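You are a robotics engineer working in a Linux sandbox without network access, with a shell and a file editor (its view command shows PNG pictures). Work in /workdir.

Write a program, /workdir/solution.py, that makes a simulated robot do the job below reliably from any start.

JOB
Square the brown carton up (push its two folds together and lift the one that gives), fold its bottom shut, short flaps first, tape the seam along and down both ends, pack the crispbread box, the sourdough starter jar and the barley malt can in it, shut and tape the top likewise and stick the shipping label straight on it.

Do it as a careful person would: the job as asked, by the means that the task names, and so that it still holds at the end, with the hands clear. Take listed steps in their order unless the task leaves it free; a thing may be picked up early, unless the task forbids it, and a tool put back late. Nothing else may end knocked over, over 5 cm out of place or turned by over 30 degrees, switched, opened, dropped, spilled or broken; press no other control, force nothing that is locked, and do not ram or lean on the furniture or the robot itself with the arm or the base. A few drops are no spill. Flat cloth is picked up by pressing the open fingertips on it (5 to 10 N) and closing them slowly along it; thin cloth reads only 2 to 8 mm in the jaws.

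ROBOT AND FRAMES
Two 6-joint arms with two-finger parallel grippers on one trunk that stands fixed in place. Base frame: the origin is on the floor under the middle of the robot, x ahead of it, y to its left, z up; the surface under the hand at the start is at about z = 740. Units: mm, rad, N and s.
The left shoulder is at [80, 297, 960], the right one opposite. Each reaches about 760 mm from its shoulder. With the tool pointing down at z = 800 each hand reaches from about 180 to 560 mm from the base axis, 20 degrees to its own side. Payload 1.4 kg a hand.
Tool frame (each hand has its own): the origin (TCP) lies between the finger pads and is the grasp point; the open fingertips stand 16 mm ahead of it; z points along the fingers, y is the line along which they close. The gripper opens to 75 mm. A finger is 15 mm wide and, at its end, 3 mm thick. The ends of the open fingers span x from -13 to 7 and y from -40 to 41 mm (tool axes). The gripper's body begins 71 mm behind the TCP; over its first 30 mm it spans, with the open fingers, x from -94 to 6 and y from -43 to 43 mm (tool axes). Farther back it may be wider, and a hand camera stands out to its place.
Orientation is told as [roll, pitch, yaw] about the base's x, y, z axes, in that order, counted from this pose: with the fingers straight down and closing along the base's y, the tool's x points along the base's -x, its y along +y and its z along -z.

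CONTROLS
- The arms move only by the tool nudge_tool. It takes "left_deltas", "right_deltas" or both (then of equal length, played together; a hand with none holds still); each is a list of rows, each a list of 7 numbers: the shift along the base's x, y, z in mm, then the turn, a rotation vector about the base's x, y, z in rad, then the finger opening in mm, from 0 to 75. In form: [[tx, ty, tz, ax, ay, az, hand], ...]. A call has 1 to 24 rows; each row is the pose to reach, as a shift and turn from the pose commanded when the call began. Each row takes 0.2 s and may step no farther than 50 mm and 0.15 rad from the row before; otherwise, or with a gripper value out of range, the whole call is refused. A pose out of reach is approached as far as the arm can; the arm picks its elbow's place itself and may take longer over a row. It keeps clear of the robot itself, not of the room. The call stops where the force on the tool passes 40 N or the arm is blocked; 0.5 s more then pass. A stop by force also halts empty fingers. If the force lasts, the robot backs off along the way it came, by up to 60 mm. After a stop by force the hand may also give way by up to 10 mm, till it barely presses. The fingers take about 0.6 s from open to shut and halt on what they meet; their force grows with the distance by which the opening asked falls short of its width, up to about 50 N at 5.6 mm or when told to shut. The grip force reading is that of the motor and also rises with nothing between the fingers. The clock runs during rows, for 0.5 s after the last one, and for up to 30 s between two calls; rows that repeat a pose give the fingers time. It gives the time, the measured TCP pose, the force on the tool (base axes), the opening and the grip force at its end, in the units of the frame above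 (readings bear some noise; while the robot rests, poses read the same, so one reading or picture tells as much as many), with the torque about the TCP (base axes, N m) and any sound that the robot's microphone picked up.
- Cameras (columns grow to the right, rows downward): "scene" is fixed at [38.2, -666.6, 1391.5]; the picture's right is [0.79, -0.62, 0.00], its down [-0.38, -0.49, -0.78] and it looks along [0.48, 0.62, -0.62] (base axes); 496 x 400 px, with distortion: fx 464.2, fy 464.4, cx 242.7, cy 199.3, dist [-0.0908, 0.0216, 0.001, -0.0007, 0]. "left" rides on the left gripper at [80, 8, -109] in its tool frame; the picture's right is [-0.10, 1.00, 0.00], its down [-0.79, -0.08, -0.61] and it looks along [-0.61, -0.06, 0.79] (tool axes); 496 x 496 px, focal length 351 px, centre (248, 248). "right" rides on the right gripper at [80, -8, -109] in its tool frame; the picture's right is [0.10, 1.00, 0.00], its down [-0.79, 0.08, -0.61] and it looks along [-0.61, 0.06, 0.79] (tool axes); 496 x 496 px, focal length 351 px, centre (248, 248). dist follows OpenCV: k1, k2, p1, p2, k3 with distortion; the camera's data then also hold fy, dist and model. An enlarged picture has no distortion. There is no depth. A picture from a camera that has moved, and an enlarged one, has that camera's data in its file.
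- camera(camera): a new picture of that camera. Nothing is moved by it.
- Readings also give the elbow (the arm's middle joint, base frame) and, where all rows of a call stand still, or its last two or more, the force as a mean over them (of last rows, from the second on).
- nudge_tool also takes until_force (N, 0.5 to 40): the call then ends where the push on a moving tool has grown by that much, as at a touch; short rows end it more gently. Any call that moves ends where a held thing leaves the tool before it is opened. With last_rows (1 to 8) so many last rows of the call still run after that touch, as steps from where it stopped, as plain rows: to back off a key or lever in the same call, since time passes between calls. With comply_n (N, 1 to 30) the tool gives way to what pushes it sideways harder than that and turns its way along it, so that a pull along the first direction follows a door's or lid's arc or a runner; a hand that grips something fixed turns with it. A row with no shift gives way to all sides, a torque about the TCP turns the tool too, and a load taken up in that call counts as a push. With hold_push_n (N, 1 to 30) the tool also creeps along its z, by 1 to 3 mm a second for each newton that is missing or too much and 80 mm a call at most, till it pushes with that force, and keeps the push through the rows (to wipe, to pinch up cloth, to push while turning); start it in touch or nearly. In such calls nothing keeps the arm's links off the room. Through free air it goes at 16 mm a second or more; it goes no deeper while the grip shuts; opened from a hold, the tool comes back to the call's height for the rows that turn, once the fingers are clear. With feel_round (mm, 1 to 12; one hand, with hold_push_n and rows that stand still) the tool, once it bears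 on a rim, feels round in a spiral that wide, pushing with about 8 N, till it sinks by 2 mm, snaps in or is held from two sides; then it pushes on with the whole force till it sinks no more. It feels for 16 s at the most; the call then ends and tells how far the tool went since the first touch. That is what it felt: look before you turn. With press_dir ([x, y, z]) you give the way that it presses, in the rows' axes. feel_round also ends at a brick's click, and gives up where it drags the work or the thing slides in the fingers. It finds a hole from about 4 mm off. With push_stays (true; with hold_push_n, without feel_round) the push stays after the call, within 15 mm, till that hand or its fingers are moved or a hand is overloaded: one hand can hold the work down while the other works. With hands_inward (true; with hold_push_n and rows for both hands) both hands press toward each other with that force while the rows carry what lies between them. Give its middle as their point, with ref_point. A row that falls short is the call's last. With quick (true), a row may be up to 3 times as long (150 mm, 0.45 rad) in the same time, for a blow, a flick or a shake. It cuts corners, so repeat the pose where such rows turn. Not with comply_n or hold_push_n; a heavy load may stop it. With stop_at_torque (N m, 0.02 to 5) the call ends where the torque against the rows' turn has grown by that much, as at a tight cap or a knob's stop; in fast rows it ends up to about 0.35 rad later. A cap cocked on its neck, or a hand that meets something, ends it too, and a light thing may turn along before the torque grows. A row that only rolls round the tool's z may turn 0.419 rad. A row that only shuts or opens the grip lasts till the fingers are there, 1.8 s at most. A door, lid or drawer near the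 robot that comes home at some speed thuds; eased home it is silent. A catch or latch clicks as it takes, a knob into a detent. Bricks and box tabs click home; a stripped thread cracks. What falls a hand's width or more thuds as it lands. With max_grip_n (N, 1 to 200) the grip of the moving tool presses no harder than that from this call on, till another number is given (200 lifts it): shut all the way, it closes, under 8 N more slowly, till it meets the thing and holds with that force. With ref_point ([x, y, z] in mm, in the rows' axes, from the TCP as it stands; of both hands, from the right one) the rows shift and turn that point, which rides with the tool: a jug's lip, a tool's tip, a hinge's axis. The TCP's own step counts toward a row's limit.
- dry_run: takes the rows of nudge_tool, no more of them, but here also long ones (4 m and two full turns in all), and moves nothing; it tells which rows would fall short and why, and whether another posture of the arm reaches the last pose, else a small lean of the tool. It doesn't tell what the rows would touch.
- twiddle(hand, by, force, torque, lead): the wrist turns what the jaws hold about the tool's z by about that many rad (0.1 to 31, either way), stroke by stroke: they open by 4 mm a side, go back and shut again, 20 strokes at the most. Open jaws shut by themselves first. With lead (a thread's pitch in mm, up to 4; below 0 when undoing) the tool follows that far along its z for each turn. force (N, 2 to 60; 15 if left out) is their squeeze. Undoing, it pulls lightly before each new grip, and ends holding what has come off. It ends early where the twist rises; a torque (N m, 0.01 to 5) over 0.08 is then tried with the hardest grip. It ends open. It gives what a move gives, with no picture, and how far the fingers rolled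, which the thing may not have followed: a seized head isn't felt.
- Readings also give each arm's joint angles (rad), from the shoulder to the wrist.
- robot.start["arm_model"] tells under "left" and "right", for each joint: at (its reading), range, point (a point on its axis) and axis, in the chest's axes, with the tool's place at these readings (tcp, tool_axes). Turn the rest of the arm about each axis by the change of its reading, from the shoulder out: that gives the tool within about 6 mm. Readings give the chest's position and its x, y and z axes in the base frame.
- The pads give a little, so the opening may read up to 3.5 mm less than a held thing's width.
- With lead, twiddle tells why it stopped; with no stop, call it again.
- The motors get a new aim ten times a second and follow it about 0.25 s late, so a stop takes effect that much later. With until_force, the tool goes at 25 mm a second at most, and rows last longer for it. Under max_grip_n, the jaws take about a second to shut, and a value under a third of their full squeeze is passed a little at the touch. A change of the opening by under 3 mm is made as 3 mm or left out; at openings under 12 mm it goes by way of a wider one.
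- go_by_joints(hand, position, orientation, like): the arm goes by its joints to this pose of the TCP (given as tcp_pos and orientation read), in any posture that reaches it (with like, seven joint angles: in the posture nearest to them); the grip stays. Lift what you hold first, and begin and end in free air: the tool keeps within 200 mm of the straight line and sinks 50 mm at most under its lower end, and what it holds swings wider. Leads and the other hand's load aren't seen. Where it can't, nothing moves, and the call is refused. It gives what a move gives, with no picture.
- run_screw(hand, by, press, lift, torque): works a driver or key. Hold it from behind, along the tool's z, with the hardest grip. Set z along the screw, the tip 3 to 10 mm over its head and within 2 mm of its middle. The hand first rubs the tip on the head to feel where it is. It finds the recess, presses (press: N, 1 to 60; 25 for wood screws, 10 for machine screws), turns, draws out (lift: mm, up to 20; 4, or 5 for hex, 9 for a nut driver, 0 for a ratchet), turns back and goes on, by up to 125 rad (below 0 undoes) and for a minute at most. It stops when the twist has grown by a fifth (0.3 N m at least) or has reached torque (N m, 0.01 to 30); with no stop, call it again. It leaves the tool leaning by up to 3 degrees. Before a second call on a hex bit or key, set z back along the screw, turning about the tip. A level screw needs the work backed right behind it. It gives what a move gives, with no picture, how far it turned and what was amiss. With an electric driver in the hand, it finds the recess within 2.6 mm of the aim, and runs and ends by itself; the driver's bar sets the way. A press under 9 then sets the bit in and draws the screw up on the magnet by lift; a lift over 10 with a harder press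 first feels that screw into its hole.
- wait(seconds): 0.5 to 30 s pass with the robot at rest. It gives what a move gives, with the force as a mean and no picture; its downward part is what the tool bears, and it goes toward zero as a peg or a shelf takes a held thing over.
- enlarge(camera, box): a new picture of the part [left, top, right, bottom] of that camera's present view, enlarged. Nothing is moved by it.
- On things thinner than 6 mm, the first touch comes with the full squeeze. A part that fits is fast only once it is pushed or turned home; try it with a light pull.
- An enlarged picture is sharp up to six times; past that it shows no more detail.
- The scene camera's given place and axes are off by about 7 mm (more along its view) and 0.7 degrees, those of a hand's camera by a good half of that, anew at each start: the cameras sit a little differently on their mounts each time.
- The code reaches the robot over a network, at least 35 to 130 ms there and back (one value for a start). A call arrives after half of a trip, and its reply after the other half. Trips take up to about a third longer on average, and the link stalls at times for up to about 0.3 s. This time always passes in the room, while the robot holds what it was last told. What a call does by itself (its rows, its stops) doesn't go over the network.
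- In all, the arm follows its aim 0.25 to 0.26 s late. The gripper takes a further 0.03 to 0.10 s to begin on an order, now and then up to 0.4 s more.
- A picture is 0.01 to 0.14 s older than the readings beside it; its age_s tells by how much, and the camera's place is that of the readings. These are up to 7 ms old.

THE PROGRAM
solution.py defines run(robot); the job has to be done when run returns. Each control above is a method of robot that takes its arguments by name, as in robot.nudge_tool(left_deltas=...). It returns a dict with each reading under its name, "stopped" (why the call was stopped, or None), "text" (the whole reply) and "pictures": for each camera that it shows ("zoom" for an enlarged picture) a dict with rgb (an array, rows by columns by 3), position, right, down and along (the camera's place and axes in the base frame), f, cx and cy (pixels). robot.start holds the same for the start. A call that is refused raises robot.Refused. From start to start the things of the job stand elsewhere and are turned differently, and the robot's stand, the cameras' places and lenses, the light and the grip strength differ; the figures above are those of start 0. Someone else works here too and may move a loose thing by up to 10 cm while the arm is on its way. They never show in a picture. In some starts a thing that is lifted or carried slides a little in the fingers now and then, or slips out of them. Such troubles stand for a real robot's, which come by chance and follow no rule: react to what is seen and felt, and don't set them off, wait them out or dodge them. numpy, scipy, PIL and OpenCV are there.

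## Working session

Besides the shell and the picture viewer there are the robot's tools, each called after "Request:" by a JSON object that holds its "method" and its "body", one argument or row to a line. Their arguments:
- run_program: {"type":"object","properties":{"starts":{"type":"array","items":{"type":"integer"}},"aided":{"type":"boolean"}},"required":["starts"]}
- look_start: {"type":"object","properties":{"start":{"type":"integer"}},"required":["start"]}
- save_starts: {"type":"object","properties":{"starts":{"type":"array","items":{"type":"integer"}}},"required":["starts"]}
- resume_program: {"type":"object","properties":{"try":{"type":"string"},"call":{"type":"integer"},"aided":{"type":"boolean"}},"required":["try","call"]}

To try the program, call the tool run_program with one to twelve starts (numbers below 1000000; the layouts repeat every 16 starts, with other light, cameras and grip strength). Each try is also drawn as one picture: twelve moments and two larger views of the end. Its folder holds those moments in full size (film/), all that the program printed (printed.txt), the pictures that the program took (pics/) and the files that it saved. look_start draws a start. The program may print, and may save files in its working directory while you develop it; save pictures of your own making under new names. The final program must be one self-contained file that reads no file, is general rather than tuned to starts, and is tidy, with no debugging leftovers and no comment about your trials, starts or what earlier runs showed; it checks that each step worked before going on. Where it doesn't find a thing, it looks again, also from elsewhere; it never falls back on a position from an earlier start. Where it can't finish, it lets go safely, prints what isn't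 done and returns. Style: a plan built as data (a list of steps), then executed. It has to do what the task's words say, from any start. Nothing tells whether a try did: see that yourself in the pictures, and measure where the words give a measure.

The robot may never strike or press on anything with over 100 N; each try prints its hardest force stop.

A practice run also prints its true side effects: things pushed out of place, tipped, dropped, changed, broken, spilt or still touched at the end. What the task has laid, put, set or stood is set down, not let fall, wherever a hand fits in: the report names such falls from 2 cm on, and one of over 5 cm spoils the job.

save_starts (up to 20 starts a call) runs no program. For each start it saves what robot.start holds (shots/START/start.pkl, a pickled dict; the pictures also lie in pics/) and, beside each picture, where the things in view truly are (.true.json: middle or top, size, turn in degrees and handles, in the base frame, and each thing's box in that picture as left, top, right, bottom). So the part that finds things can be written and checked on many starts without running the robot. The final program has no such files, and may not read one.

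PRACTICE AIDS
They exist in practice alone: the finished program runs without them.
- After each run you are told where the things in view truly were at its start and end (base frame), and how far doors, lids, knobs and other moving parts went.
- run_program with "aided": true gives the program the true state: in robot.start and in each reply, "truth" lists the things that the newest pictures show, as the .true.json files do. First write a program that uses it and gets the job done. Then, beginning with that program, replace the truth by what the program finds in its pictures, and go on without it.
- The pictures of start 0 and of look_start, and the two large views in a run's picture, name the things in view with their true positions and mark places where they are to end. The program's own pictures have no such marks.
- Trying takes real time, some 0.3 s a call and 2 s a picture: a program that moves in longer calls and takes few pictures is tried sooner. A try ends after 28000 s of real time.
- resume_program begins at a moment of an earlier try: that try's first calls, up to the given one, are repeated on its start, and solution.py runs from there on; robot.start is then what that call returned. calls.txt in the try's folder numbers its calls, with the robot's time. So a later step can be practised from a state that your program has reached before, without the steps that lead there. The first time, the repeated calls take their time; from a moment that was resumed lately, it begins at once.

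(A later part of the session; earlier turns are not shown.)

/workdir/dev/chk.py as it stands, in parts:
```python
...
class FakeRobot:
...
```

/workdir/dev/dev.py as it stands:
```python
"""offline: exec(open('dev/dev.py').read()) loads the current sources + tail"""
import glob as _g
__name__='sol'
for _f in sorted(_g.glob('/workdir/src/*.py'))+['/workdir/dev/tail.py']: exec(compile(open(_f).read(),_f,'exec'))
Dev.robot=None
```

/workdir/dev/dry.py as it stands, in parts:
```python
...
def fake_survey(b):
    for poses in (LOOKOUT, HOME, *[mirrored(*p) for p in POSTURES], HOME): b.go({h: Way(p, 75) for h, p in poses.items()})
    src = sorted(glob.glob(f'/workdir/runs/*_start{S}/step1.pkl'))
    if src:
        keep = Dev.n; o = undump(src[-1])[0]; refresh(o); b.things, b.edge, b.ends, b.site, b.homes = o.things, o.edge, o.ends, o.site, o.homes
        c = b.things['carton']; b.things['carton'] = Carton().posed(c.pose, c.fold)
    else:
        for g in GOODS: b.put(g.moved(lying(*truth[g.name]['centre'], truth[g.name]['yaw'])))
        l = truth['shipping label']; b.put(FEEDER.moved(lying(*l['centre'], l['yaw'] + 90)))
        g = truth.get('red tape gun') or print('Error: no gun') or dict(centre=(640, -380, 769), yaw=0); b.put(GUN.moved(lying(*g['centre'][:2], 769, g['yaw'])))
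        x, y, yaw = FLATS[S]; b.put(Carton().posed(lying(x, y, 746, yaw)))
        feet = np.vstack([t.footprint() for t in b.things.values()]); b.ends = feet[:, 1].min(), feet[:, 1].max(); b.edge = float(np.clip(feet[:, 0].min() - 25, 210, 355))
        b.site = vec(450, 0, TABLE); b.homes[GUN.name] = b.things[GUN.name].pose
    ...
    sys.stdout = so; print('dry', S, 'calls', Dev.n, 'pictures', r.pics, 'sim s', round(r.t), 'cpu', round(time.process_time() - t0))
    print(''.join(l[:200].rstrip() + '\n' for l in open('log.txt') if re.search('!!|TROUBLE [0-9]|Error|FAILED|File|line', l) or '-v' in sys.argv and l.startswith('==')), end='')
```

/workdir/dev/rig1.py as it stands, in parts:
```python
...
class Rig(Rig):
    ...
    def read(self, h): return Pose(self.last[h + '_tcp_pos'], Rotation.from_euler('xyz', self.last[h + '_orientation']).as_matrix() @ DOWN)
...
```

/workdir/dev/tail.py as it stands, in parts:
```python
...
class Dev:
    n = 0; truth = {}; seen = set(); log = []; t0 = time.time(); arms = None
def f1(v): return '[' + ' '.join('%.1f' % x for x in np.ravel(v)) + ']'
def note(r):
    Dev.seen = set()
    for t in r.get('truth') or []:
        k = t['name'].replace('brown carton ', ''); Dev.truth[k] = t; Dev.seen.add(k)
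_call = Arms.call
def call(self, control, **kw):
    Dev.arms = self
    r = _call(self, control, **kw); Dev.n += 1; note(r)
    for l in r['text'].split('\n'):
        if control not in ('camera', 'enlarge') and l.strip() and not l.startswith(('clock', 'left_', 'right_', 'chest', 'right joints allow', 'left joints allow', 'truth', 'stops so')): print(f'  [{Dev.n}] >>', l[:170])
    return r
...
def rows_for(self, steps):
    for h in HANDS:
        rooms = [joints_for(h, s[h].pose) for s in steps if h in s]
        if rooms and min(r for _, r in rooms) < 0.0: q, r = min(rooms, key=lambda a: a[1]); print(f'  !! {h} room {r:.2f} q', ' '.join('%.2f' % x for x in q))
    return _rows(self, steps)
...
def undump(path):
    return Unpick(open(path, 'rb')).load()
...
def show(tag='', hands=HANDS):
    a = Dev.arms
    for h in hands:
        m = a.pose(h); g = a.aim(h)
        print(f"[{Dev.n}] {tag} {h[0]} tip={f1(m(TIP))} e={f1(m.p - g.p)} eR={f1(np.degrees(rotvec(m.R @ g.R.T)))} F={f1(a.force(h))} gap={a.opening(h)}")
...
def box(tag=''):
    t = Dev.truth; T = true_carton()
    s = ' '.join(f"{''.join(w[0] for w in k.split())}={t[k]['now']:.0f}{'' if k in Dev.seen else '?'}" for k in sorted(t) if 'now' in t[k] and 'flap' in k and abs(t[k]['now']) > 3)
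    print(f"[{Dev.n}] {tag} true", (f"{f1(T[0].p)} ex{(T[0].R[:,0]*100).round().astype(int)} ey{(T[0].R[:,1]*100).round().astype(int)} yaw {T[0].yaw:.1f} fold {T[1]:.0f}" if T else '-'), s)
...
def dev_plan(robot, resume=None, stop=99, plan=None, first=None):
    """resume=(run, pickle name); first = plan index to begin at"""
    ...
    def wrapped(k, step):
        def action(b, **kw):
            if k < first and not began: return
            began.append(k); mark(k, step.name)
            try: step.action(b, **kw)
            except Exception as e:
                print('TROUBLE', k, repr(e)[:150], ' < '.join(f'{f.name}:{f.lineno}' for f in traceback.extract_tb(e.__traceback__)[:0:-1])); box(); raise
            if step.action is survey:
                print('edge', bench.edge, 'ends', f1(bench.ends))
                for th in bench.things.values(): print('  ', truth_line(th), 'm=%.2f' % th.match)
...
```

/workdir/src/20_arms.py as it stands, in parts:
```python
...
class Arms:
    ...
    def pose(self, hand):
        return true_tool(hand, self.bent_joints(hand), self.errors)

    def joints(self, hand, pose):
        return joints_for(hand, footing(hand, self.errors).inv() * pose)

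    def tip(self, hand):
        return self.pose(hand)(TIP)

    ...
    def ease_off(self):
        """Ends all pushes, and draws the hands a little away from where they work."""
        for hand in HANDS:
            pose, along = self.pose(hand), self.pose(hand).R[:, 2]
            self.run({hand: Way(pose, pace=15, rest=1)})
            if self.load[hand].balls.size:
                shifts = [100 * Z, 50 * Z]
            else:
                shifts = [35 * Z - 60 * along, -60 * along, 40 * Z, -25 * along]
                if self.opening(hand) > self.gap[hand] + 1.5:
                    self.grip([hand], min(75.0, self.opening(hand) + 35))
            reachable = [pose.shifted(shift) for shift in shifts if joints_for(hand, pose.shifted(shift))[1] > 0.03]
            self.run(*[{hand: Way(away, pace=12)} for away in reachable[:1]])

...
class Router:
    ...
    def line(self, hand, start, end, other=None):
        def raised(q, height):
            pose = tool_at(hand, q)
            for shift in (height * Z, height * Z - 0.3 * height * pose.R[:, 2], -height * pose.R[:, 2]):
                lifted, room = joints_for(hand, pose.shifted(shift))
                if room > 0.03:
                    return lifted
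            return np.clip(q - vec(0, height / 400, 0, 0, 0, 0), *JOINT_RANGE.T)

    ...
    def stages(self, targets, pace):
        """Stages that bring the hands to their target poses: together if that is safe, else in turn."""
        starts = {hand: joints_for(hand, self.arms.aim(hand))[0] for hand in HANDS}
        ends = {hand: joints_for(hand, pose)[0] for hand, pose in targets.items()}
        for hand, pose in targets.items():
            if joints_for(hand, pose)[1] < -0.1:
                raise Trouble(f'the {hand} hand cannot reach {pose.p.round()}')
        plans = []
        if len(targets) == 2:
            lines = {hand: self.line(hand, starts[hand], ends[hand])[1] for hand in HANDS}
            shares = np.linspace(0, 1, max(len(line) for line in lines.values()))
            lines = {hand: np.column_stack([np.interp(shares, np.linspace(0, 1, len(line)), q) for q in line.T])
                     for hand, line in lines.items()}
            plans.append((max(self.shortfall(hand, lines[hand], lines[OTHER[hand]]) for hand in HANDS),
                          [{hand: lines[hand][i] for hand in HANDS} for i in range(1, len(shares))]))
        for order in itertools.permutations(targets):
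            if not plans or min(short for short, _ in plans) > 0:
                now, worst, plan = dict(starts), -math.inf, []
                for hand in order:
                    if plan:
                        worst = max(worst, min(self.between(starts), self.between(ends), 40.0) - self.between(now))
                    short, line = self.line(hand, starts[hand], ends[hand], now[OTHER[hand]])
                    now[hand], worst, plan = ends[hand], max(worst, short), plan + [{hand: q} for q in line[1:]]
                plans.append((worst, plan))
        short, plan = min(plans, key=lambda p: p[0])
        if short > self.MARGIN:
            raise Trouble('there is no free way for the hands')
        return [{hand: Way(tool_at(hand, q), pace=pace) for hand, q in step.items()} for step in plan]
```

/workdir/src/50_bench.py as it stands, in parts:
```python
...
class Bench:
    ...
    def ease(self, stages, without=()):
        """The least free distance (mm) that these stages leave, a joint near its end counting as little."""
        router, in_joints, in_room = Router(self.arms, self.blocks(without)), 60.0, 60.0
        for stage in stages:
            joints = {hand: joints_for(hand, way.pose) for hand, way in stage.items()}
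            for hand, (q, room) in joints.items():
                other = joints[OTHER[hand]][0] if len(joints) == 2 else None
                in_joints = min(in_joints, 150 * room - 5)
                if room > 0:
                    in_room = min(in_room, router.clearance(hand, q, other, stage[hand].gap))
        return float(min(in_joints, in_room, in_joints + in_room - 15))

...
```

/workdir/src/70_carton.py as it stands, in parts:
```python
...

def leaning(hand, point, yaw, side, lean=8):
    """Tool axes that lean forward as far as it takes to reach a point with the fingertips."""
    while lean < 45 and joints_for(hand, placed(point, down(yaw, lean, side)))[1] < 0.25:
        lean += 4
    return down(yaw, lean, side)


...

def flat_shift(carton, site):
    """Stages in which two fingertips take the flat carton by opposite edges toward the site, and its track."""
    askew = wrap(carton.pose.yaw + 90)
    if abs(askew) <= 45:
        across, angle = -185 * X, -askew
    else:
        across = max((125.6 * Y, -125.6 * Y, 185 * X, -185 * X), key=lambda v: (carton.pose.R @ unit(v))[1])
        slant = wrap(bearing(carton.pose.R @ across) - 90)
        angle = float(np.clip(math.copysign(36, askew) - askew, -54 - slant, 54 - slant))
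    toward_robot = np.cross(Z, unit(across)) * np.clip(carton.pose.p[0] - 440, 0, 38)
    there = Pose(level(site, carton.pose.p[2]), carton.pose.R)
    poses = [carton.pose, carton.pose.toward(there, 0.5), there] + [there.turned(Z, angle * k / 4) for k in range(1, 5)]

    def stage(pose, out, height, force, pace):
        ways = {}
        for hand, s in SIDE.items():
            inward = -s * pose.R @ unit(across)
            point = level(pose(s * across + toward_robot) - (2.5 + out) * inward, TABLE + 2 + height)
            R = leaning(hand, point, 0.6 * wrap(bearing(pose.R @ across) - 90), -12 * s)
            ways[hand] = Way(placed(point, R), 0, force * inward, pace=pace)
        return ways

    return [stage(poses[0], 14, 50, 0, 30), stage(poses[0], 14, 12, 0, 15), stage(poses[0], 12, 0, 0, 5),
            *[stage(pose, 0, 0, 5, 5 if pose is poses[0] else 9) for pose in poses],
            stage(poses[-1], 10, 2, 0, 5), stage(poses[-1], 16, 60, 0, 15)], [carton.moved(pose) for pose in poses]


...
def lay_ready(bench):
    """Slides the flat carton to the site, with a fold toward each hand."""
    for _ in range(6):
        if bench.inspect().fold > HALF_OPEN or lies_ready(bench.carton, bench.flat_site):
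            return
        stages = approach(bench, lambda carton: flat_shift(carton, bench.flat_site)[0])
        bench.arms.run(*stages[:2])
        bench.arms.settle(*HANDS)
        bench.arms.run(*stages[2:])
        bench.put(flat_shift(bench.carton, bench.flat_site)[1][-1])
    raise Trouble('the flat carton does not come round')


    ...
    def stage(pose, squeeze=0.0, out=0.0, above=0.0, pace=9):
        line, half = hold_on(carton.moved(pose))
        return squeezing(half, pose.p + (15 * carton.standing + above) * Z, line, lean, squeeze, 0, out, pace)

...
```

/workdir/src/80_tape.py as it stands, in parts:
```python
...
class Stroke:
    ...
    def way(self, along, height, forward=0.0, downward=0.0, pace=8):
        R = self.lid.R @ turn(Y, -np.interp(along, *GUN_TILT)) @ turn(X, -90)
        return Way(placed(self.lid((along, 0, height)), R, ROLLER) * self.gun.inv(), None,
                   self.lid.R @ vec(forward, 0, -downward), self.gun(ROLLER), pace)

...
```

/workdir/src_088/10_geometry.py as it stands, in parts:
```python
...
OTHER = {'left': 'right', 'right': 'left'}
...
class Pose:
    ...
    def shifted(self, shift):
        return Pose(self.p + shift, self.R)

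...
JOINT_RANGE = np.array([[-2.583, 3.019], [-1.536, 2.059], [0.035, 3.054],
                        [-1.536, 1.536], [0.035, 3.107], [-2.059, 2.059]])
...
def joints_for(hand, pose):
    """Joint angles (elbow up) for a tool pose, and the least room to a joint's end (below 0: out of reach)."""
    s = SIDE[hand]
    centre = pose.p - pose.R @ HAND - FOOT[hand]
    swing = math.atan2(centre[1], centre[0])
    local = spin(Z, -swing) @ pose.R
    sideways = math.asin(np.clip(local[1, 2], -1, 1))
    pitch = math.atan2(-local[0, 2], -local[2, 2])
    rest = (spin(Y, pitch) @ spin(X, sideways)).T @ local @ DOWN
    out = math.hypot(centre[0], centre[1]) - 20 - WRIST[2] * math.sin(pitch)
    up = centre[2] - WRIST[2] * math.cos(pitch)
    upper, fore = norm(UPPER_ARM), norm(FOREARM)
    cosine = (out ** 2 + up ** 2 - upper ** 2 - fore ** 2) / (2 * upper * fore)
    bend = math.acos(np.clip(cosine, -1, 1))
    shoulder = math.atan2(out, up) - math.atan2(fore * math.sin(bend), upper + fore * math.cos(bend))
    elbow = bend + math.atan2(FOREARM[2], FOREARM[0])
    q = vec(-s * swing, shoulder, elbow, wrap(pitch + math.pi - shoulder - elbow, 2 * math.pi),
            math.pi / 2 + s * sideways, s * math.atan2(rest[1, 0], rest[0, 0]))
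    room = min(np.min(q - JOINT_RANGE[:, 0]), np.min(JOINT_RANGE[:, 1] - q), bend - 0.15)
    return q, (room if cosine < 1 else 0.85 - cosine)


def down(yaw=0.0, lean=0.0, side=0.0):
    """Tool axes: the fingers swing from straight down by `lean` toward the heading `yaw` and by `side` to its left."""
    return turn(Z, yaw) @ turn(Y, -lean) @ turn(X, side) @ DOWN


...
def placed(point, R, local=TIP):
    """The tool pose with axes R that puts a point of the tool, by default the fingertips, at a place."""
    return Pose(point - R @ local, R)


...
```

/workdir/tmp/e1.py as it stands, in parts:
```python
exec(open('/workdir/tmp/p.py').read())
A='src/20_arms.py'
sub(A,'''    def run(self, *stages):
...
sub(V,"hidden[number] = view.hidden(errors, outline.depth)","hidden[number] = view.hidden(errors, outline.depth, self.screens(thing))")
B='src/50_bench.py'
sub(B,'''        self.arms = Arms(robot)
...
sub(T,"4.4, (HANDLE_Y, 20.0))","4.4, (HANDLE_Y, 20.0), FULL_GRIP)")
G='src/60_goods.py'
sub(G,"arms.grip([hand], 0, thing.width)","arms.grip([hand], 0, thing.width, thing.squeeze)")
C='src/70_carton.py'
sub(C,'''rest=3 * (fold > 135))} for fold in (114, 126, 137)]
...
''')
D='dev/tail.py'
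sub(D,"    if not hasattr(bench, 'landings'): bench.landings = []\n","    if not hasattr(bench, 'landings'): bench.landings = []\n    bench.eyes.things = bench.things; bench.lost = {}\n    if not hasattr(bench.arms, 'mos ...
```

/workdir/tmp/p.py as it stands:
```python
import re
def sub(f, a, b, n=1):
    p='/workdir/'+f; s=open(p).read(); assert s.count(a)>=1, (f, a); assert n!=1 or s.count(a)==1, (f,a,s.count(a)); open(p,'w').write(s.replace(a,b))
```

```bash
cd /workdir; cat > tmp/e.py <<'E'
exec(open('/workdir/tmp/p.py').read())
sub('src/10_geometry.py', '''and the least room to a joint's end (below 0: out of reach)."""''', '''and the least room to a joint's end (below 0: out of reach).

    A millimetre short of the arm's full stretch counts as 0.01 rad.
    """''')
sub('src/10_geometry.py', '''    room = min(np.min(q - JOINT_RANGE[:, 0]), np.min(JOINT_RANGE[:, 1] - q), bend - 0.15)
    return q, (room if cosine < 1 else 0.85 - cosine)
''', '''    slack = upper + fore - math.hypot(out, up) - 4
    return q, min(np.min(q - JOINT_RANGE[:, 0]), np.min(JOINT_RANGE[:, 1] - q), slack / 100)
''')
sub('src/20_arms.py', '''if joints_for(hand, pose.shifted(shift))[1] > 0.03]''', '''if self.room(hand, pose.shifted(shift)) > 0.03]''')
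sub('src/20_arms.py', '''                lifted, room = joints_for(hand, pose.shifted(shift))
                if room > 0.03:
                    return lifted
''', '''                if self.arms.room(hand, pose.shifted(shift)) > 0.03:
                    return joints_for(hand, pose.shifted(shift))[0]
''')
sub('src/20_arms.py', '''            if joints_for(hand, pose)[1] < -0.1:''', '''            if self.arms.room(hand, pose) < -0.15:''')
sub('src/20_arms.py', '''    def tip(self, hand):''', '''    def room(self, hand, pose):
        return self.joints(hand, pose)[1]

    def tip(self, hand):''')
sub('src/50_bench.py', '''            joints = {hand: joints_for(hand, way.pose) for hand, way in stage.items()}
            for hand, (q, room) in joints.items():
                other = joints[OTHER[hand]][0] if len(joints) == 2 else None
''', '''            joints = {hand: joints_for(hand, way.pose)[0] for hand, way in stage.items()}
            for hand, q in joints.items():
                room, other = self.arms.room(hand, stage[hand].pose), joints.get(OTHER[hand])
''')
sub('src/70_carton.py', '''def leaning(hand, point, yaw, side, lean=8):''', '''def leaning(arms, hand, point, yaw, side, lean=8):''')
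sub('src/70_carton.py', '''joints_for(hand, placed(point, down(yaw, lean, side)))[1] < 0.25:
        lean += 4''', '''arms.room(hand, placed(point, down(yaw, lean, side))) < 0.25:
        lean += 2''')
sub('src/70_carton.py', '''def flat_shift(carton, site):''', '''def flat_shift(arms, carton, site):''')
sub('src/70_carton.py', '''leaning(hand, point, 0.6''', '''leaning(arms, hand, point, 0.6''')
sub('src/70_carton.py', '''flat_shift(carton, bench.flat_site)''', '''flat_shift(bench.arms, carton, bench.flat_site)''')
sub('src/70_carton.py', '''flat_shift(bench.carton, bench.flat_site)''', '''flat_shift(bench.arms, bench.carton, bench.flat_site)''')
sub('src/60_goods.py', '''flat_shift(carton, site)''', '''flat_shift(bench.arms, carton, site)''')
sub('dev/tail.py', '''        rooms = [joints_for(h, s[h].pose) for s in steps if h in s]
''', '''        rooms = [self.joints(h, s[h].pose) for s in steps if h in s]
        if rooms: q, r = min(rooms, key=lambda a: a[1]); Dev.least = min(Dev.least, (r, h[0], int(np.argmin(np.minimum(q - JOINT_RANGE[:, 0], JOINT_RANGE[:, 1] - q))) + 1 if np.min(np.minimum(q - JOINT_RANGE[:, 0], JOINT_RANGE[:, 1] - q)) < r + 1e-6 else 0))
''')
sub('dev/tail.py', '''    n = 0; truth''', '''    least = (9,); n = 0; truth''')
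sub('dev/tail.py', '''            if step.action is survey:''', '''            if Dev.least[0] < 0.12: print('   least room step', k, '%.2f %s J%d' % Dev.least)
            Dev.least = (9,)
            if step.action is survey:''')
sub('dev/dry.py', '''    src = sorted(glob.glob(f'/workdir/runs/*_start{S}/step1.pkl'))''', '''    if len(sys.argv) > 2: b.arms.errors[[6, 24]] = float(sys.argv[2])
    src = sorted(glob.glob(f'/workdir/runs/*_start{S}/step1.pkl') + glob.glob(f'/workdir/runs/*_start{S + 16}/step1.pkl'))''')
sub('dev/dry.py', """'!!|TROUBLE [0-9]|""", """'least|TROUBLE [0-9]|""")
E
python3 tmp/e.py; grep -n leaning src/*.py | cut -c1-120; (python3 dev/dry.py 14 -22 > tmp/d1.txt 2>&1 &  python3 dev/dry.py 10 -22 > tmp/d2.txt 2>&1; wait); cat tmp/d1.txt tmp/d2.txt
```

```text
src/70_carton.py:8:def leaning(arms, hand, point, yaw, side, lean=8):
src/70_carton.py:37:            R = leaning(arms, hand, point, 0.6 * wrap(bearing(pose.R @ across) - 90), -12 * s)
dry 14 calls 531 pictures 143 sim s 881 cpu 33
   least room step 5 0.05 r J4
   least room step 8 0.05 l J0
   least room step 12 0.08 r J0
   least room step 13 0.12 r J0
   least room step 15 0.07 l J0
   least room step 21 0.07 l J4
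dry 10 calls 547 pictures 147 sim s 905 cpu 32
   least room step 2 -0.00 r J0
   least room step 5 0.05 r J4
   least room step 8 0.05 l J0
   least room step 11 0.05 l J0
   least room step 12 0.08 r J0
   least room step 13 0.12 r J0
   least room step 15 0.07 l J0
   least room step 21 0.07 l J4
```

```bash
cd /workdir; cat > tmp/t2.py <<'E'
exec(open('/workdir/dev/chk.py').read())
Dev.robot = FakeRobot(); seen = {}
for f in sorted(glob.glob('/workdir/runs/*/step1.pkl'))[-60:]:
    try: b = undump(f)[0]
    except Exception as e: continue
    e = b.arms.errors
    if len(e) == 42: seen[f.split('_start')[1].split('/')[0]] = (f.split('/')[3], e[[6, 7, 8, 24, 25, 26]].round().tolist(), e[[3, 4, 5, 21, 22, 23]].round(3).tolist())
for v in seen.values(): print(*v)
E
python3 tmp/t2.py; cat src/75_flaps.py
```

```text
041_start10 [4.0, 0.0, -3.0, 14.0, 1.0, -3.0] [0.019, -0.02, -0.006, 0.051, -0.006, 0.024]
041_start4 [8.0, 3.0, 0.0, -17.0, -1.0, -1.0] [0.022, -0.036, 0.062, -0.055, -0.018, -0.024]
085_start0 [10.0, 3.0, -7.0, -5.0, -5.0, 1.0] [0.053, -0.02, 0.057, -0.031, 0.01, 0.055]
083_start1 [9.0, -1.0, -3.0, -9.0, 1.0, -1.0] [0.036, -0.021, -0.041, -0.034, 0.023, 0.005]
083_start2 [-2.0, 1.0, -2.0, -7.0, 1.0, -2.0] [-0.006, -0.013, -0.009, -0.022, 0.002, -0.002]
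083_start3 [-1.0, 4.0, -0.0, 9.0, -1.0, -3.0] [0.0, -0.022, 0.035, 0.033, -0.019, 0.001]
088_start5 [2.0, -1.0, -3.0, 11.0, 5.0, -4.0] [0.006, 0.02, 0.023, 0.057, 0.035, -0.074]
088_start6 [-2.0, 4.0, -2.0, 14.0, 5.0, -8.0] [-0.016, -0.032, -0.048, 0.066, 0.039, -0.02]
090_start26 [3.0, -1.0, -2.0, 14.0, 0.0, -0.0] [0.016, -0.018, -0.008, 0.039, -0.008, 0.023]
090_start28 [10.0, 1.0, -4.0, 16.0, 2.0, -7.0] [0.039, -0.022, -0.001, 0.073, -0.027, -0.037]
090_start30 [-19.0, 3.0, -7.0, -5.0, -3.0, 0.0] [-0.062, 0.017, 0.041, -0.03, -0.027, 0.05]


# ---------------------------------------------------------------- folding the flaps

# How far a flap is folded in, how far from its hinge it is pushed, and how hard.
LONG_FOLD = ((3, 66, 3), (15, 65, 5.5), (30, 63, 6), (45, 60, 6.5), (60, 56, 7.5), (75, 52, 9), (91, 50, 13))
SHORT_FOLD = ((10, 58, 3), (30, 57, 4), (50, 56, 4.5), (70, 55, 5), (90, 55, 5.5), (107, 55, 5.5))
PINCHED = 10.0


def on_flap(hinge, R, fold, radius, force=0.0, out=0.0, gap=0, local=TIP, pace=8, rest=0):
    """The Way that has a fingertip on the outside of a flap, or `out` from it."""
    outward = vec(-cos(fold), 0, sin(fold))
    point = hinge(radius * vec(sin(fold), 0, cos(fold)) + (CARD / 2 + 3 + out) * outward)
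    return Way(placed(point, R, local), gap, -force * hinge.R @ outward, local, pace, rest)


def pinching(carton, wall, yaw):
    """Ways in which one finger folds a short flap in, the jaws press it back against its wall, and they leave it."""
    hinge = carton.hinge(carton.upper_end, wall)
    yaw += wrap(bearing(hinge.R[:, 1]) - yaw, 180)
    hinge, R = hinge.shifted(-25 * heading(yaw)), down(yaw, 10)
    inner = np.sign(R[:, 1] @ hinge.R[:, 0]) * Y

    def way(fold, radius=55, force=0.0, gap=62, lean=10, **more):
        return on_flap(hinge, down(yaw, lean), fold, radius, force, gap=gap, local=TIP + (gap / 2 + 1.5) * inner, **more)

    folding = [way(0, 100, out=20, lean=20), way(0, 60, out=12, pace=15)] + [way(*station) for station in SHORT_FOLD]
    pressing = [way(124, force=5, gap=58), way(140, force=3.5, gap=48), way(155, force=2, gap=38), way(167, gap=26),
                Way(placed(hinge((3.5, 0, -52)), R), 16, pace=8)]
    leaving = [way(167, gap=26, rest=2), way(155, gap=38), way(140, gap=50), way(124), way(100), way(90, out=90, lean=20, pace=25)]
    return folding, pressing, leaving


def together(**ways):
    """Stages out of a list of Ways for each hand."""
    return [dict(zip(ways, stage)) for stage in zip(*ways.values())]


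def crease(bench, pinches):
    """Hands that have folded short flaps in press them right back, so that they stay down."""
    arms = bench.arms
    arms.run(*together(**{hand: pressing for hand, (_, pressing, _) in pinches.items()}))
    arms.grip(pinches, 0, PINCHED)
    gaps = [arms.opening(hand) for hand in pinches]
    arms.run(*together(**{hand: leaving for hand, (_, _, leaving) in pinches.items()}))
    if max(abs(gap - PINCHED) for gap in gaps) > 4:
        raise Trouble('the fingers have not pinched the short flap against its wall')


def fold_short_flaps(bench):
    def pinches(carton):
        return {hand: pinching(carton, carton.facing(s * Y), 0) for hand, s in SIDE.items()}

    bring_round(bench, 90)
    bench.arms.run(*approach(bench, lambda carton: together(**{hand: ways[0] for hand, ways in pinches(carton).items()}))[1:])
    crease(bench, pinches(bench.carton))
    bench.inspect(bench.carton.with_flaps(SHORT_WALLS, CREASED).doubting(fold=5))


def long_wall(carton, hand):
    """The long wall on the hand's own side."""
    return carton.facing(SIDE[hand] * heading(SEAM + 90))


def on_long_flap(carton, hand, fold, radius, force=0.0, side=None, lean=None, **more):
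    """The Way that has a closed fingertip on the long flap of the hand's own side."""
    hinge = carton.hinge(carton.upper_end, long_wall(carton, hand))
    side = np.interp(fold, (45, 90), (8, 25)) if side is None else side
    R = down(SEAM, lean or {'left': 27, 'right': 42}[hand], -SIDE[hand] * side)
    return on_flap(hinge.shifted(-25 * heading(SEAM)), R, fold, radius, force, **more)


def long_folding(carton, hand):
    """Ways that fold that flap down from where it stands."""
    start = carton.upper_flaps[long_wall(carton, hand)]
    start *= start > 12
    return [on_long_flap(carton, hand, start, 75, out=25), on_long_flap(carton, hand, start, 66, out=8, pace=12),
            *[on_long_flap(carton, hand, fold, radius, force * min(1.0, (fold - start) / (start + 1)))
              for fold, radius, force in LONG_FOLD if fold > start]]


def feels_down(bench, hand, fold):
    """Whether the fingertip is where it would be on its long flap, folded that far at least."""
    carton = bench.carton
    inward, _, up = carton.hinge(carton.upper_end, long_wall(carton, hand)).inv()(bench.arms.tip(hand))
    return 30 < math.hypot(inward, up) < FLAP and fold < math.degrees(math.atan2(inward, up + 5)) + 10 < 108


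def check_down(bench, hand, fold=78):
    if not feels_down(bench, hand, fold):
        raise Trouble(f'the {hand} long flap does not go down')


def bracing(pin, pushes):
    """Ways in which a fingertip that pins the carton down also takes up most of the other hand's pushes."""
    return [Way(pin.pose, pin.gap, pin.force - 0.8 * level(push.force, 0), pin.at) for push in pushes]


def fold_second_long_flap(bench, hand):
    """The other fingertip keeps its flap and the carton down while this hand folds; then both leave."""
    arms, carton, other = bench.arms, bench.carton, OTHER[hand]
    pushes, pin = long_folding(carton, hand), on_long_flap(carton, other, 91, 48, 24, lean=30)
    arms.run(*together(**{hand: pushes, other: bracing(pin, pushes)})[1:])
    check_down(bench, hand)
    arms.run(*[{each: on_long_flap(carton, each, fold, radius, force, 25, 30, out=out) for each in HANDS}
               for fold, radius, force, out in ((88, 50, 6, 0), (70, 50, 3, 0), (55, 52, 0, 0), (45, 55, 0, 10), (35, 65, 0, 40))])
    loose = [(carton.upper_end, wall) for wall in LONG_WALLS]
    if bench.inspect(carton.with_flaps(LONG_WALLS, SPRUNG).doubting(3, loose)).upper_flaps[LONG_WALLS].min() < 35:
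        raise Trouble('the long flaps do not stay folded')


def fold_long_flaps(bench):
    """One after the other; for the first, the other fingertip backs the carton low on its own flap."""
    bring_round(bench)
    standing = [hand for hand in HANDS if bench.carton.upper_flaps[long_wall(bench.carton, hand)] < 35]
    if not standing:
        return
    first, second = OTHER[standing[0]], standing[0]

    def stages(carton):
        pushes = long_folding(carton, first)
        stops = [on_long_flap(carton, second, 0, 75, 0, 33, out=25), on_long_flap(carton, second, 0, 30, 0, 33, out=8, pace=12)]
        stops += [on_long_flap(carton, second, 2, 30, norm(push.force[:2]), 33) for push in pushes[2:]]
        return together(**{first: pushes, second: stops})

    bench.arms.run(*approach(bench, stages)[1:], {second: on_long_flap(bench.carton, second, 0, 35, 0, 33, out=12)})
    check_down(bench, first)
    fold_second_long_flap(bench, second)


def on_far_flap(carton, fold, radius=55, force=0.0, lean=26, **more):
    """The Way that has a left fingertip on the far short flap, left of where the right long flap lands."""
    hinge = carton.hinge(TOP, carton.facing(heading(SEAM))).shifted(15 * heading(SEAM + 90))
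    return on_flap(hinge, down(SEAM - 90, lean, 8), fold, radius, force, gap=70, local=TIP - 36.5 * Y, **more)


def fold_top_flaps(bench):
    """The goods leave room to crease only the near short flap; the left hand keeps the far one down for the long flap."""
    arms = bench.arms

    def near(carton):
        return pinching(carton, carton.facing(-heading(SEAM)), SEAM + 90)

    def folding(carton):
        far = [on_far_flap(carton, 0, 100, lean=35, out=20), on_far_flap(carton, 0, 60, out=12, pace=15)]
        return together(right=near(carton)[0], left=far + [on_far_flap(carton, *station) for station in SHORT_FOLD])

    if bench.carton.upper_flaps[LONG_WALLS].max() > 20:
        fold_long_flaps(bench)
        return
    bring_round(bench)
    arms.run(*approach(bench, folding)[1:])
    pin = on_far_flap(bench.carton, 100, 55, 24)
    arms.run({'left': pin})
    crease(bench, {'right': near(bench.carton)})
    carton = bench.put(bench.carton.with_flaps(SHORT_WALLS, CREASED))
    ways = long_folding(carton, 'right')
    bench.go({'right': ways[0]})
    arms.run(*together(right=ways, left=bracing(pin, ways))[1:-2])
    for push in [on_long_flap(carton, 'right', 60, 56, force) for force in (10, 13)]:
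        if not feels_down(bench, 'right', 57):
            arms.run(*together(right=[push], left=bracing(pin, [push])))
    check_down(bench, 'right', 55)
    arms.run({'left': Way(pin.pose)}, {'left': Way(pin.pose.shifted(60 * heading(SEAM + 20) + 75 * Z), pace=15)})
    arms.run(*together(right=ways[-2:]))
    check_down(bench, 'right')
    bench.go({'left': long_folding(bench.put(carton.with_flaps(long_wall(carton, 'right'), 90)), 'left')[0]})
    fold_second_long_flap(bench, 'left')
```

```bash
cd /workdir; sed -n '/== step 3 /,$p' runs/090_start26/log.txt | cut -c1-190 | head -60; ls runs/090_start26/film; sed -n '172,190p' runs/090_start26/calls.txt | tr '\n' ';'
```

```text
== step 3 after call 150 clock 238.6 real 365 square the carton up
[151]  l tip=[402.9 47.0 912.7] e=[-1.7 -2.4 2.4] eR=[0.2 0.2 -0.6] F=[-1.4 0.8 -3.0] gap=0.0
[151]  r tip=[381.8 -127.4 891.4] e=[0.2 -0.7 -0.5] eR=[0.0 -0.3 0.2] F=[4.2 1.5 0.5] gap=39.8
[155] see carton [457.8 -31.5 746.5] yaw -89.2 fold 2 flaps [[0, 0, 0, 0], [0, 0, 0, 0]] | err [-0.4 0.6 -0.2] 0.2deg fold 2  m=0.80 moved 1
[156]  l tip=[455.2 160.9 748.6] e=[-0.0 -0.5 1.6] eR=[-0.2 0.1 0.1] F=[-0.2 0.6 2.7] gap=0.0
[156]  r tip=[457.8 -210.1 759.7] e=[-1.1 -0.9 0.2] eR=[0.1 0.0 -0.3] F=[0.5 -0.6 1.7] gap=39.8
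[157]  l tip=[454.2 151.2 742.8] e=[-1.0 -3.1 0.8] eR=[-0.2 0.2 -0.2] F=[-1.6 6.2 3.4] gap=0.0
[157]  r tip=[456.8 -197.6 759.1] e=[-1.8 1.6 -0.3] eR=[-0.1 0.1 0.2] F=[3.0 -6.2 -0.3] gap=40.2
[161]  l tip=[454.0 149.4 742.0] e=[-1.3 -5.1 0.0] eR=[0.2 0.0 -0.3] F=[-0.5 21.4 5.4] gap=0.0
[161]  r tip=[458.0 -194.9 758.9] e=[-0.8 4.4 -0.4] eR=[-0.4 -0.4 0.3] F=[2.2 -18.8 -0.5] gap=41.2
[162]  l tip=[454.6 149.4 742.0] e=[-0.7 -5.0 0.0] eR=[-0.1 0.2 0.0] F=[-1.0 17.1 4.4] gap=0.0
[162]  r tip=[456.0 -179.1 825.1] e=[-2.5 8.6 17.4] eR=[2.5 0.5 -0.3] F=[0.3 -17.3 3.6] gap=40.8
[168]  l tip=[456.2 243.6 914.5] e=[1.9 -0.8 4.4] eR=[-0.0 -0.6 0.0] F=[1.4 -0.9 -1.7] gap=0.0
[168]  r tip=[460.0 -47.2 959.2] e=[3.1 2.2 3.6] eR=[0.9 -1.0 0.2] F=[0.1 0.8 -2.3] gap=39.8
[172] see carton [462.4 22.6 818.5] yaw -87.8 fold 88 flaps [[0, 0, 0, 0], [0, 0, 0, 0]] | err [0.5 0.2 0.2] 0.5deg fold 88  m=0.87 moved 19
== step 4 after call 172 clock 286.0 real 448 stand the carton bottom up
[173]  l tip=[401.5 113.1 988.9] e=[-0.6 -0.7 6.6] eR=[-0.3 -0.7 -0.6] F=[3.6 -0.8 0.8] gap=0.0
[173]  r tip=[398.6 -63.2 965.0] e=[-0.2 -0.8 1.2] eR=[-0.1 -0.1 0.1] F=[3.3 1.8 1.2] gap=0.0
[177] see carton [462.1 22.2 818.5] yaw -87.9 fold 88 flaps [[0, 0, 0, 0], [0, 0, 0, 0]] | err [0.1 -0.3 0.2] 0.4deg fold 88  m=0.78 moved 1
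[180]  l tip=[455.6 146.2 910.9] e=[0.6 -2.0 2.0] eR=[-1.5 0.4 0.3] F=[0.3 -0.2 -3.0] gap=0.0
[180]  r tip=[452.4 -145.2 908.3] e=[-2.5 3.0 -0.5] eR=[1.3 0.6 -0.4] F=[0.1 0.6 -2.5] gap=0.0
[184] see carton NOT FOUND; expected carton [455.0 0.0 865.7] yaw -90.0 fold 88 flaps [[0, 0, 0, 0], [0, 0, 0, 0]] | err [144.9 -34.5 8.5] 43.0deg fold 73 
[184] find carton None
[188] see carton [332.5 32.7 865.7] yaw -56.4 fold 86 flaps [[52, 0, 49, 0], [0, 0, 0, 0]] | err [22.4 -1.6 8.5] 24.9deg fold 74  m=0.48 moved 127
== step 5 after call 188 clock 336.8 real 550 fold the short bottom flaps
[189]  l tip=[341.0 288.3 1022.5] e=[2.7 -1.3 1.5] eR=[0.6 -0.2 -0.2] F=[3.4 -0.8 2.6] gap=0.0
[189]  r tip=[336.5 -289.7 1018.8] e=[-1.7 -0.0 -2.1] eR=[-0.1 0.4 -0.5] F=[3.6 0.3 3.3] gap=0.0
[193] see carton NOT FOUND; expected carton [332.5 32.7 865.7] yaw -56.4 fold 86 flaps [[52, 0, 49, 0], [0, 0, 0, 0]] | err [32.8 -29.5 14.9] 21.1deg fold 73 
[193] find carton None
[197] see carton NOT FOUND; expected carton [332.5 32.7 865.7] yaw -56.4 fold 86 flaps [[52, 0, 49, 0], [0, 0, 0, 0]] | err [33.5 -29.5 15.8] 21.8deg fold 73 
[197] find carton None
[201] see carton NOT FOUND; expected carton [332.5 32.7 865.7] yaw -56.4 fold 86 flaps [[52, 0, 49, 0], [0, 0, 0, 0]] | err [33.5 -29.4 15.8] 21.8deg fold 73 
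[201] find carton None
[205] see carton NOT FOUND; expected carton [332.5 32.7 865.7] yaw -56.4 fold 86 flaps [[52, 0, 49, 0], [0, 0, 0, 0]] | err [33.4 -29.2 15.8] 21.8deg fold 74 
[205] find carton None
TROUBLE 5 Trouble('the carton is not to be seen') look:1366 < approach:1608 < bring_round:1822 < fold_short_flaps:1880
[205]  true [299.1 62.0 849.9] ex[ 44 -88  17] ey[ 36   0 -93] yaw -63.4 fold 74 
Could not fold the short bottom flaps: the carton is not to be seen.
== recover after call 205
[206]  l tip=[240.4 324.4 948.7] e=[0.1 -0.2 -0.8] eR=[-0.1 -0.1 -0.1] F=[-3.2 -0.8 -2.0] gap=75.0
[207]  l tip=[236.5 324.3 1008.7] e=[-0.5 -1.1 -0.7] eR=[-0.0 -0.0 -0.1] F=[-3.8 -1.7 -3.0] gap=75.0
[208]  r tip=[233.7 -325.8 948.3] e=[-2.2 -0.9 -0.3] eR=[0.0 0.4 0.0] F=[-0.9 1.0 0.8] gap=75.0
[209]  r tip=[235.2 -326.0 1008.8] e=[1.1 -0.3 0.1] eR=[-0.0 -0.6 -0.0] F=[-3.0 1.0 -2.9] gap=75.0
[213] see carton NOT FOUND; expected carton [332.5 32.7 865.7] yaw -56.4 fold 86 flaps [[52, 0, 49, 0], [0, 0, 0, 0]] | err [34.4 -29.2 15.8] 21.8deg fold 74 
[213] find carton None
[217] see carton [274.9 30.9 865.7] yaw -54.0 fold 85 flaps [[52, 0, 6, 0], [0, 0, 0, 0]] | err [-23.2 -30.9 15.8] 22.5deg fold 74  m=0.52 moved 58
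   recovered; held {} packed set()
== step 5 after call 217 clock 425.9 real 740 fold the short bottom flaps
TROUBLE 5 Trouble('the carton is too near the robot') approach:1606 < bring_round:1822 < fold_short_flaps:1880
[217]  true [298.1 61.8 849.9] ex[ 44 -88  17] ey[ 36   0 -93] yaw -63.4 fold 74 
Could not fold the short bottom flaps: the carton is too near the robot.
== recover after call 217
[218]  l tip=[342.5 291.6 1021.5] e=[2.3 0.8 -0.7] eR=[0.1 0.0 0.3] F=[-4.0 -1.4 -3.3] gap=75.0
[219]  l tip=[321.6 293.7 1078.1] e=[2.0 1.8 -0.5] eR=[0.3 -0.3 0.1] F=[-3.3 -0.1 -5.0] gap=75.0
[220]  r tip=[335.4 -287.8 1016.5] e=[-0.8 0.8 -1.9] eR=[0.1 0.0 -0.3] F=[4.3 -0.8 2.7] gap=75.0
[221]  r tip=[317.1 -289.7 1076.0] e=[1.2 0.0 1.2] eR=[0.1 -0.6 -0.1] F=[-3.4 0.2 -4.3] gap=75.0
[225] see carton NOT FOUND; expected carton [274.9 30.9 865.7] yaw -54.0 fold 85 flaps [[52, 0, 6, 0], [0, 0, 0, 0]] | err [-23.1 -31.4 15.8] 22.7deg fold 74 
[225] find carton None
[229] see carton [279.7 33.4 865.7] yaw -54.6 fold 85 flaps [[52, 0, 11, 0], [0, 0, 0, 0]] | err [-18.2 -29.2 15.8] 22.6deg fold 74  m=0.47 moved 5
   recovered; held {} packed set()
00_0s.png
01_28s.png
02_51s.png
03_81s.png
04_110s.png
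05_136s.png
06_171s.png
07_204s.png
08_256s.png
09_337s.png
10_426s.png
11_511s.png
172 286.3 s enlarge;173 288.3 s nudge_tool;174 293.4 s nudge_tool;175 293.5 s camera;176 293.6 s camera;177 293.7 s enlarge;178 299.5 s nudge_tool;179 305.0 s nudge_tool;180 308.2 s nudge_tool;181 314.0 s nudge_tool;182 314.1 s camera;183 314.2 s camera;184 314.2 s enlarge;185 336.8 s nudge_tool;186 336.8 s camera;187 336.9 s camera;188 337.0 s enlarge;189 345.1 s nudge_tool;190 350.1 s nudge_tool;
```

```bash
cd /workdir; cat > tmp/e.py <<'E'
exec(open('/workdir/tmp/p.py').read())
sub('dev/tail.py', '''    r = _call(self, control, **kw); Dev.n += 1; note(r)
''', '''    r = _call(self, control, **kw); Dev.n += 1; note(r)
    if Dev.trace and control == 'nudge_tool': show('trace'); box()
''')
sub('dev/tail.py', '''    least = (9,);''', '''    trace = False; least = (9,);''')
E
python3 tmp/e.py; cat > dev/exp.py <<'E'
TRIES = 1
def run(robot):
    Dev.trace = True
    dev_plan(robot, resume=('090_start26', 4), stop=5)
E
dev/build
```

```text
2665 lines
```

Request:
{"method": "resume_program", "body": {
  "try": "090_start26",
  "call": 172,
  "aided": true
}}

```text
start 26: the program ran to its end; ended at 314 s after 12 calls; force stops 0; side effects: none; picture: runs/091_start26/film.png
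truly, at the start (base frame, mm): brown carton middle [497.0, 164.0, 742.0], turned 6.0 degrees; crispbread box middle [433.0, 345.0, 773.0], turned 110.0 degrees; brown carton inside top [501.0, 119.0, 818.0], turned 6.0 degrees; sourdough starter jar middle [494.0, -192.0, 776.0], turned 125.0 degrees; barley malt can middle [506.0, -285.0, 775.0], turned -123.0 degrees; shipping label middle [620.0, 385.0, 815.0], turned -89.0 degrees; bakery door lever middle [238.0, 636.0, 1021.0], turned to -0.0 degrees (shut 0.0, open 40.0); bakery door middle [-50.0, 636.0, 999.0], turned to 0.0 degrees (shut 0.0, open 100.0); brown carton left top flap middle [454.0, 245.0, 748.0], turned to 0.0 degrees (shut 90.0, open 0.0)
truly, at the end (base frame, mm): brown carton middle [464.0, 72.0, 742.0], turned -90.0 degrees; crispbread box middle [427.0, 418.0, 773.0], turned -161.0 degrees; sourdough starter jar middle [502.0, -325.0, 776.0], turned 125.0 degrees; barley malt can middle [392.0, -341.0, 775.0], turned -122.0 degrees; shipping label middle [620.0, 385.0, 815.0], turned -89.0 degrees; brown carton back bottom flap middle [375.0, 35.0, 891.0], turned to 0.3 degrees (shut 90.0, open 0.0); brown carton back wall middle [464.0, 34.0, 891.0], turned to 104.5 degrees (shut 90.0, open 0.0); brown carton right bottom flap middle [378.0, -58.0, 816.0], turned to 0.1 degrees (shut 90.0, open 0.0); brown carton right wall middle [463.0, -59.0, 816.0], turned to 75.5 degrees (shut 90.0, open 0.0); brown carton back top flap middle [552.0, 34.0, 891.0], turned to 0.0 degrees (shut 90.0, open 0.0); brown carton left bottom flap middle [379.0, 165.0, 817.0], turned to 0.1 degrees (shut 90.0, open 0.0); brown carton right top flap middle [548.0, -59.0, 816.0], turned to -0.0 degrees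 (shut 90.0, open 0.0); brown carton left wall middle [464.0, 165.0, 817.0], turned to 75.5 degrees (shut 90.0, open 0.0); brown carton front bottom flap middle [375.0, 72.0, 742.0], turned to 0.1 degrees (shut 90.0, open 0.0); brown carton left top flap middle [549.0, 164.0, 817.0], turned to 1.2 degrees (shut 90.0, open 0.0); brown carton front top flap middle [553.0, 71.0, 742.0], turned to 0.9 degrees (shut 90.0, open 0.0)
truly, parts that move: bakery door lever turns from 0 (shut) to 40 (open) degrees: -0 at the start, -0 to -0 on the way, -0 at the end; bakery door turns from 0 (shut) to 100 (open) degrees: 0 at the start, 0 to 0 on the way, 0 at the end; brown carton left top flap turns from 90 (shut) to 0 (open) degrees: 0 at the start, 0 to 1.5 on the way, 1.2 at the end; brown carton front top flap turns from 90 (shut) to 0 (open) degrees: 0 at the start, 0 to 0.9 on the way, 0.9 at the end; brown carton left wall turns from 90 (shut) to 0 (open) degrees: 2 at the start, 2 to 135 on the way, 75.5 at the end; brown carton left bottom flap turns from 90 (shut) to 0 (open) degrees: 0 at the start, 0 to 0.4 on the way, 0.1 at the end; brown carton front bottom flap turns from 90 (shut) to 0 (open) degrees: 0 at the start, 0 to 0.1 on the way, 0.1 at the end; brown carton back top flap turns from 90 (shut) to 0 (open) degrees: 0 at the start, 0 to 0 on the way, 0 at the end
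```

```bash
cd /workdir; cut -c1-190 runs/091_start26/log.txt; rm -f tmp/a.png; python3 dev/mont.py 091_start26 d=film c=4 s=0.7
```

```text
== step 4 after call 172 clock 286.0 real 0 stand the carton bottom up
[173] trace l tip=[401.7 113.0 988.7] e=[-0.4 -0.8 6.4] eR=[-0.3 -0.7 -0.6] F=[3.1 -1.8 0.8] gap=0.0
[173] trace r tip=[398.5 -63.0 965.1] e=[-0.3 -0.6 1.3] eR=[-0.1 -0.1 0.1] F=[4.1 1.7 2.2] gap=0.0
[173]  true [461.9 22.5 818.3] ex[   3 -100    0] ey[100   3   0] yaw -88.3 fold 88 
[173]  l tip=[401.7 113.0 988.7] e=[-0.4 -0.8 6.4] eR=[-0.3 -0.7 -0.6] F=[3.1 -1.8 0.8] gap=0.0
[173]  r tip=[398.5 -63.0 965.1] e=[-0.3 -0.6 1.3] eR=[-0.1 -0.1 0.1] F=[4.1 1.7 2.2] gap=0.0
[174] trace l tip=[420.1 167.3 834.3] e=[11.7 55.4 -154.2] eR=[-36.9 -6.1 36.0] F=[1.6 0.9 2.5] gap=0.0
[174] trace r tip=[426.9 -124.7 830.2] e=[22.7 -62.7 -138.2] eR=[30.6 5.6 -36.8] F=[0.1 -1.1 2.8] gap=0.0
[174]  true [461.9 22.5 818.3] ex[   3 -100    0] ey[100   3   0] yaw -88.3 fold 88 
[177] see carton [462.1 22.3 818.5] yaw -87.9 fold 88 flaps [[0, 0, 0, 0], [0, 0, 0, 0]] | err [0.2 -0.1 0.2] 0.4deg fold 88  m=0.78 moved 0
[178] trace l tip=[416.5 114.5 960.7] e=[4.0 -50.6 131.2] eR=[-5.6 33.8 -3.1] F=[-6.4 -0.5 -1.9] gap=0.0
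[178] trace r tip=[423.5 -72.5 961.8] e=[0.1 50.7 132.3] eR=[3.0 34.0 3.4] F=[-6.3 -0.5 -1.8] gap=0.0
[178]  true [464.0 52.8 816.6] ex[   0 -100    0] ey[100   0   0] yaw -90.0 fold 76 
[179] trace l tip=[414.2 96.4 927.5] e=[-2.0 -36.9 -21.8] eR=[-3.7 14.0 -3.4] F=[-7.7 -0.5 -1.6] gap=0.0
[179] trace r tip=[414.2 -96.9 926.8] e=[-11.3 -5.0 -22.6] eR=[3.1 13.9 -1.1] F=[-6.4 -0.1 -0.8] gap=0.0
[179]  true [464.0 52.8 816.6] ex[   0 -100    0] ey[100   0   0] yaw -90.0 fold 76 
[180] trace l tip=[455.5 148.3 912.4] e=[38.7 35.0 -7.6] eR=[-1.1 -0.0 0.1] F=[-1.1 0.5 -3.5] gap=0.0
[180] trace r tip=[452.3 -146.3 908.3] e=[35.7 -32.9 -11.6] eR=[0.7 0.6 -0.2] F=[1.3 0.2 -3.3] gap=0.0
[180]  true [464.0 52.8 816.6] ex[   0 -100    0] ey[100   0   0] yaw -90.0 fold 76 
[180]  l tip=[455.4 147.1 912.7] e=[0.4 -1.1 3.8] eR=[-1.6 0.1 0.2] F=[-1.1 0.5 -3.5] gap=0.0
[180]  r tip=[452.2 -145.1 908.6] e=[-2.6 3.2 -0.2] eR=[1.2 0.7 -0.3] F=[1.3 0.2 -3.3] gap=0.0
[181] trace l tip=[382.5 51.1 1036.8] e=[-77.7 -101.3 128.6] eR=[25.2 -37.0 -31.4] F=[4.7 -5.2 3.2] gap=74.8
[181] trace r tip=[389.4 -95.9 1011.7] e=[-69.7 52.9 102.0] eR=[-14.4 -48.2 46.2] F=[3.4 1.9 2.1] gap=75.0
[181]  true [464.0 52.8 816.6] ex[   0 -100    0] ey[100   0   0] yaw -90.0 fold 76 
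[184] see carton [464.0 53.8 816.1] yaw -90.1 fold 76 flaps [[0, 0, 0, 0], [0, 0, 0, 0]] | err [-0.0 1.0 -0.5] 0.1deg fold 76  m=0.91 moved 74
TROUBLE 4 Trouble('the carton has not gone over') tumble:1784
[184]  true [464.0 52.8 816.6] ex[   0 -100    0] ey[100   0   0] yaw -90.0 fold 76 
Could not stand the carton bottom up: the carton has not gone over.
== step 99 after call 184 clock 313.7 real 42 END FAILED
/workdir/runs/091_start26 12 (1792, 840)
```

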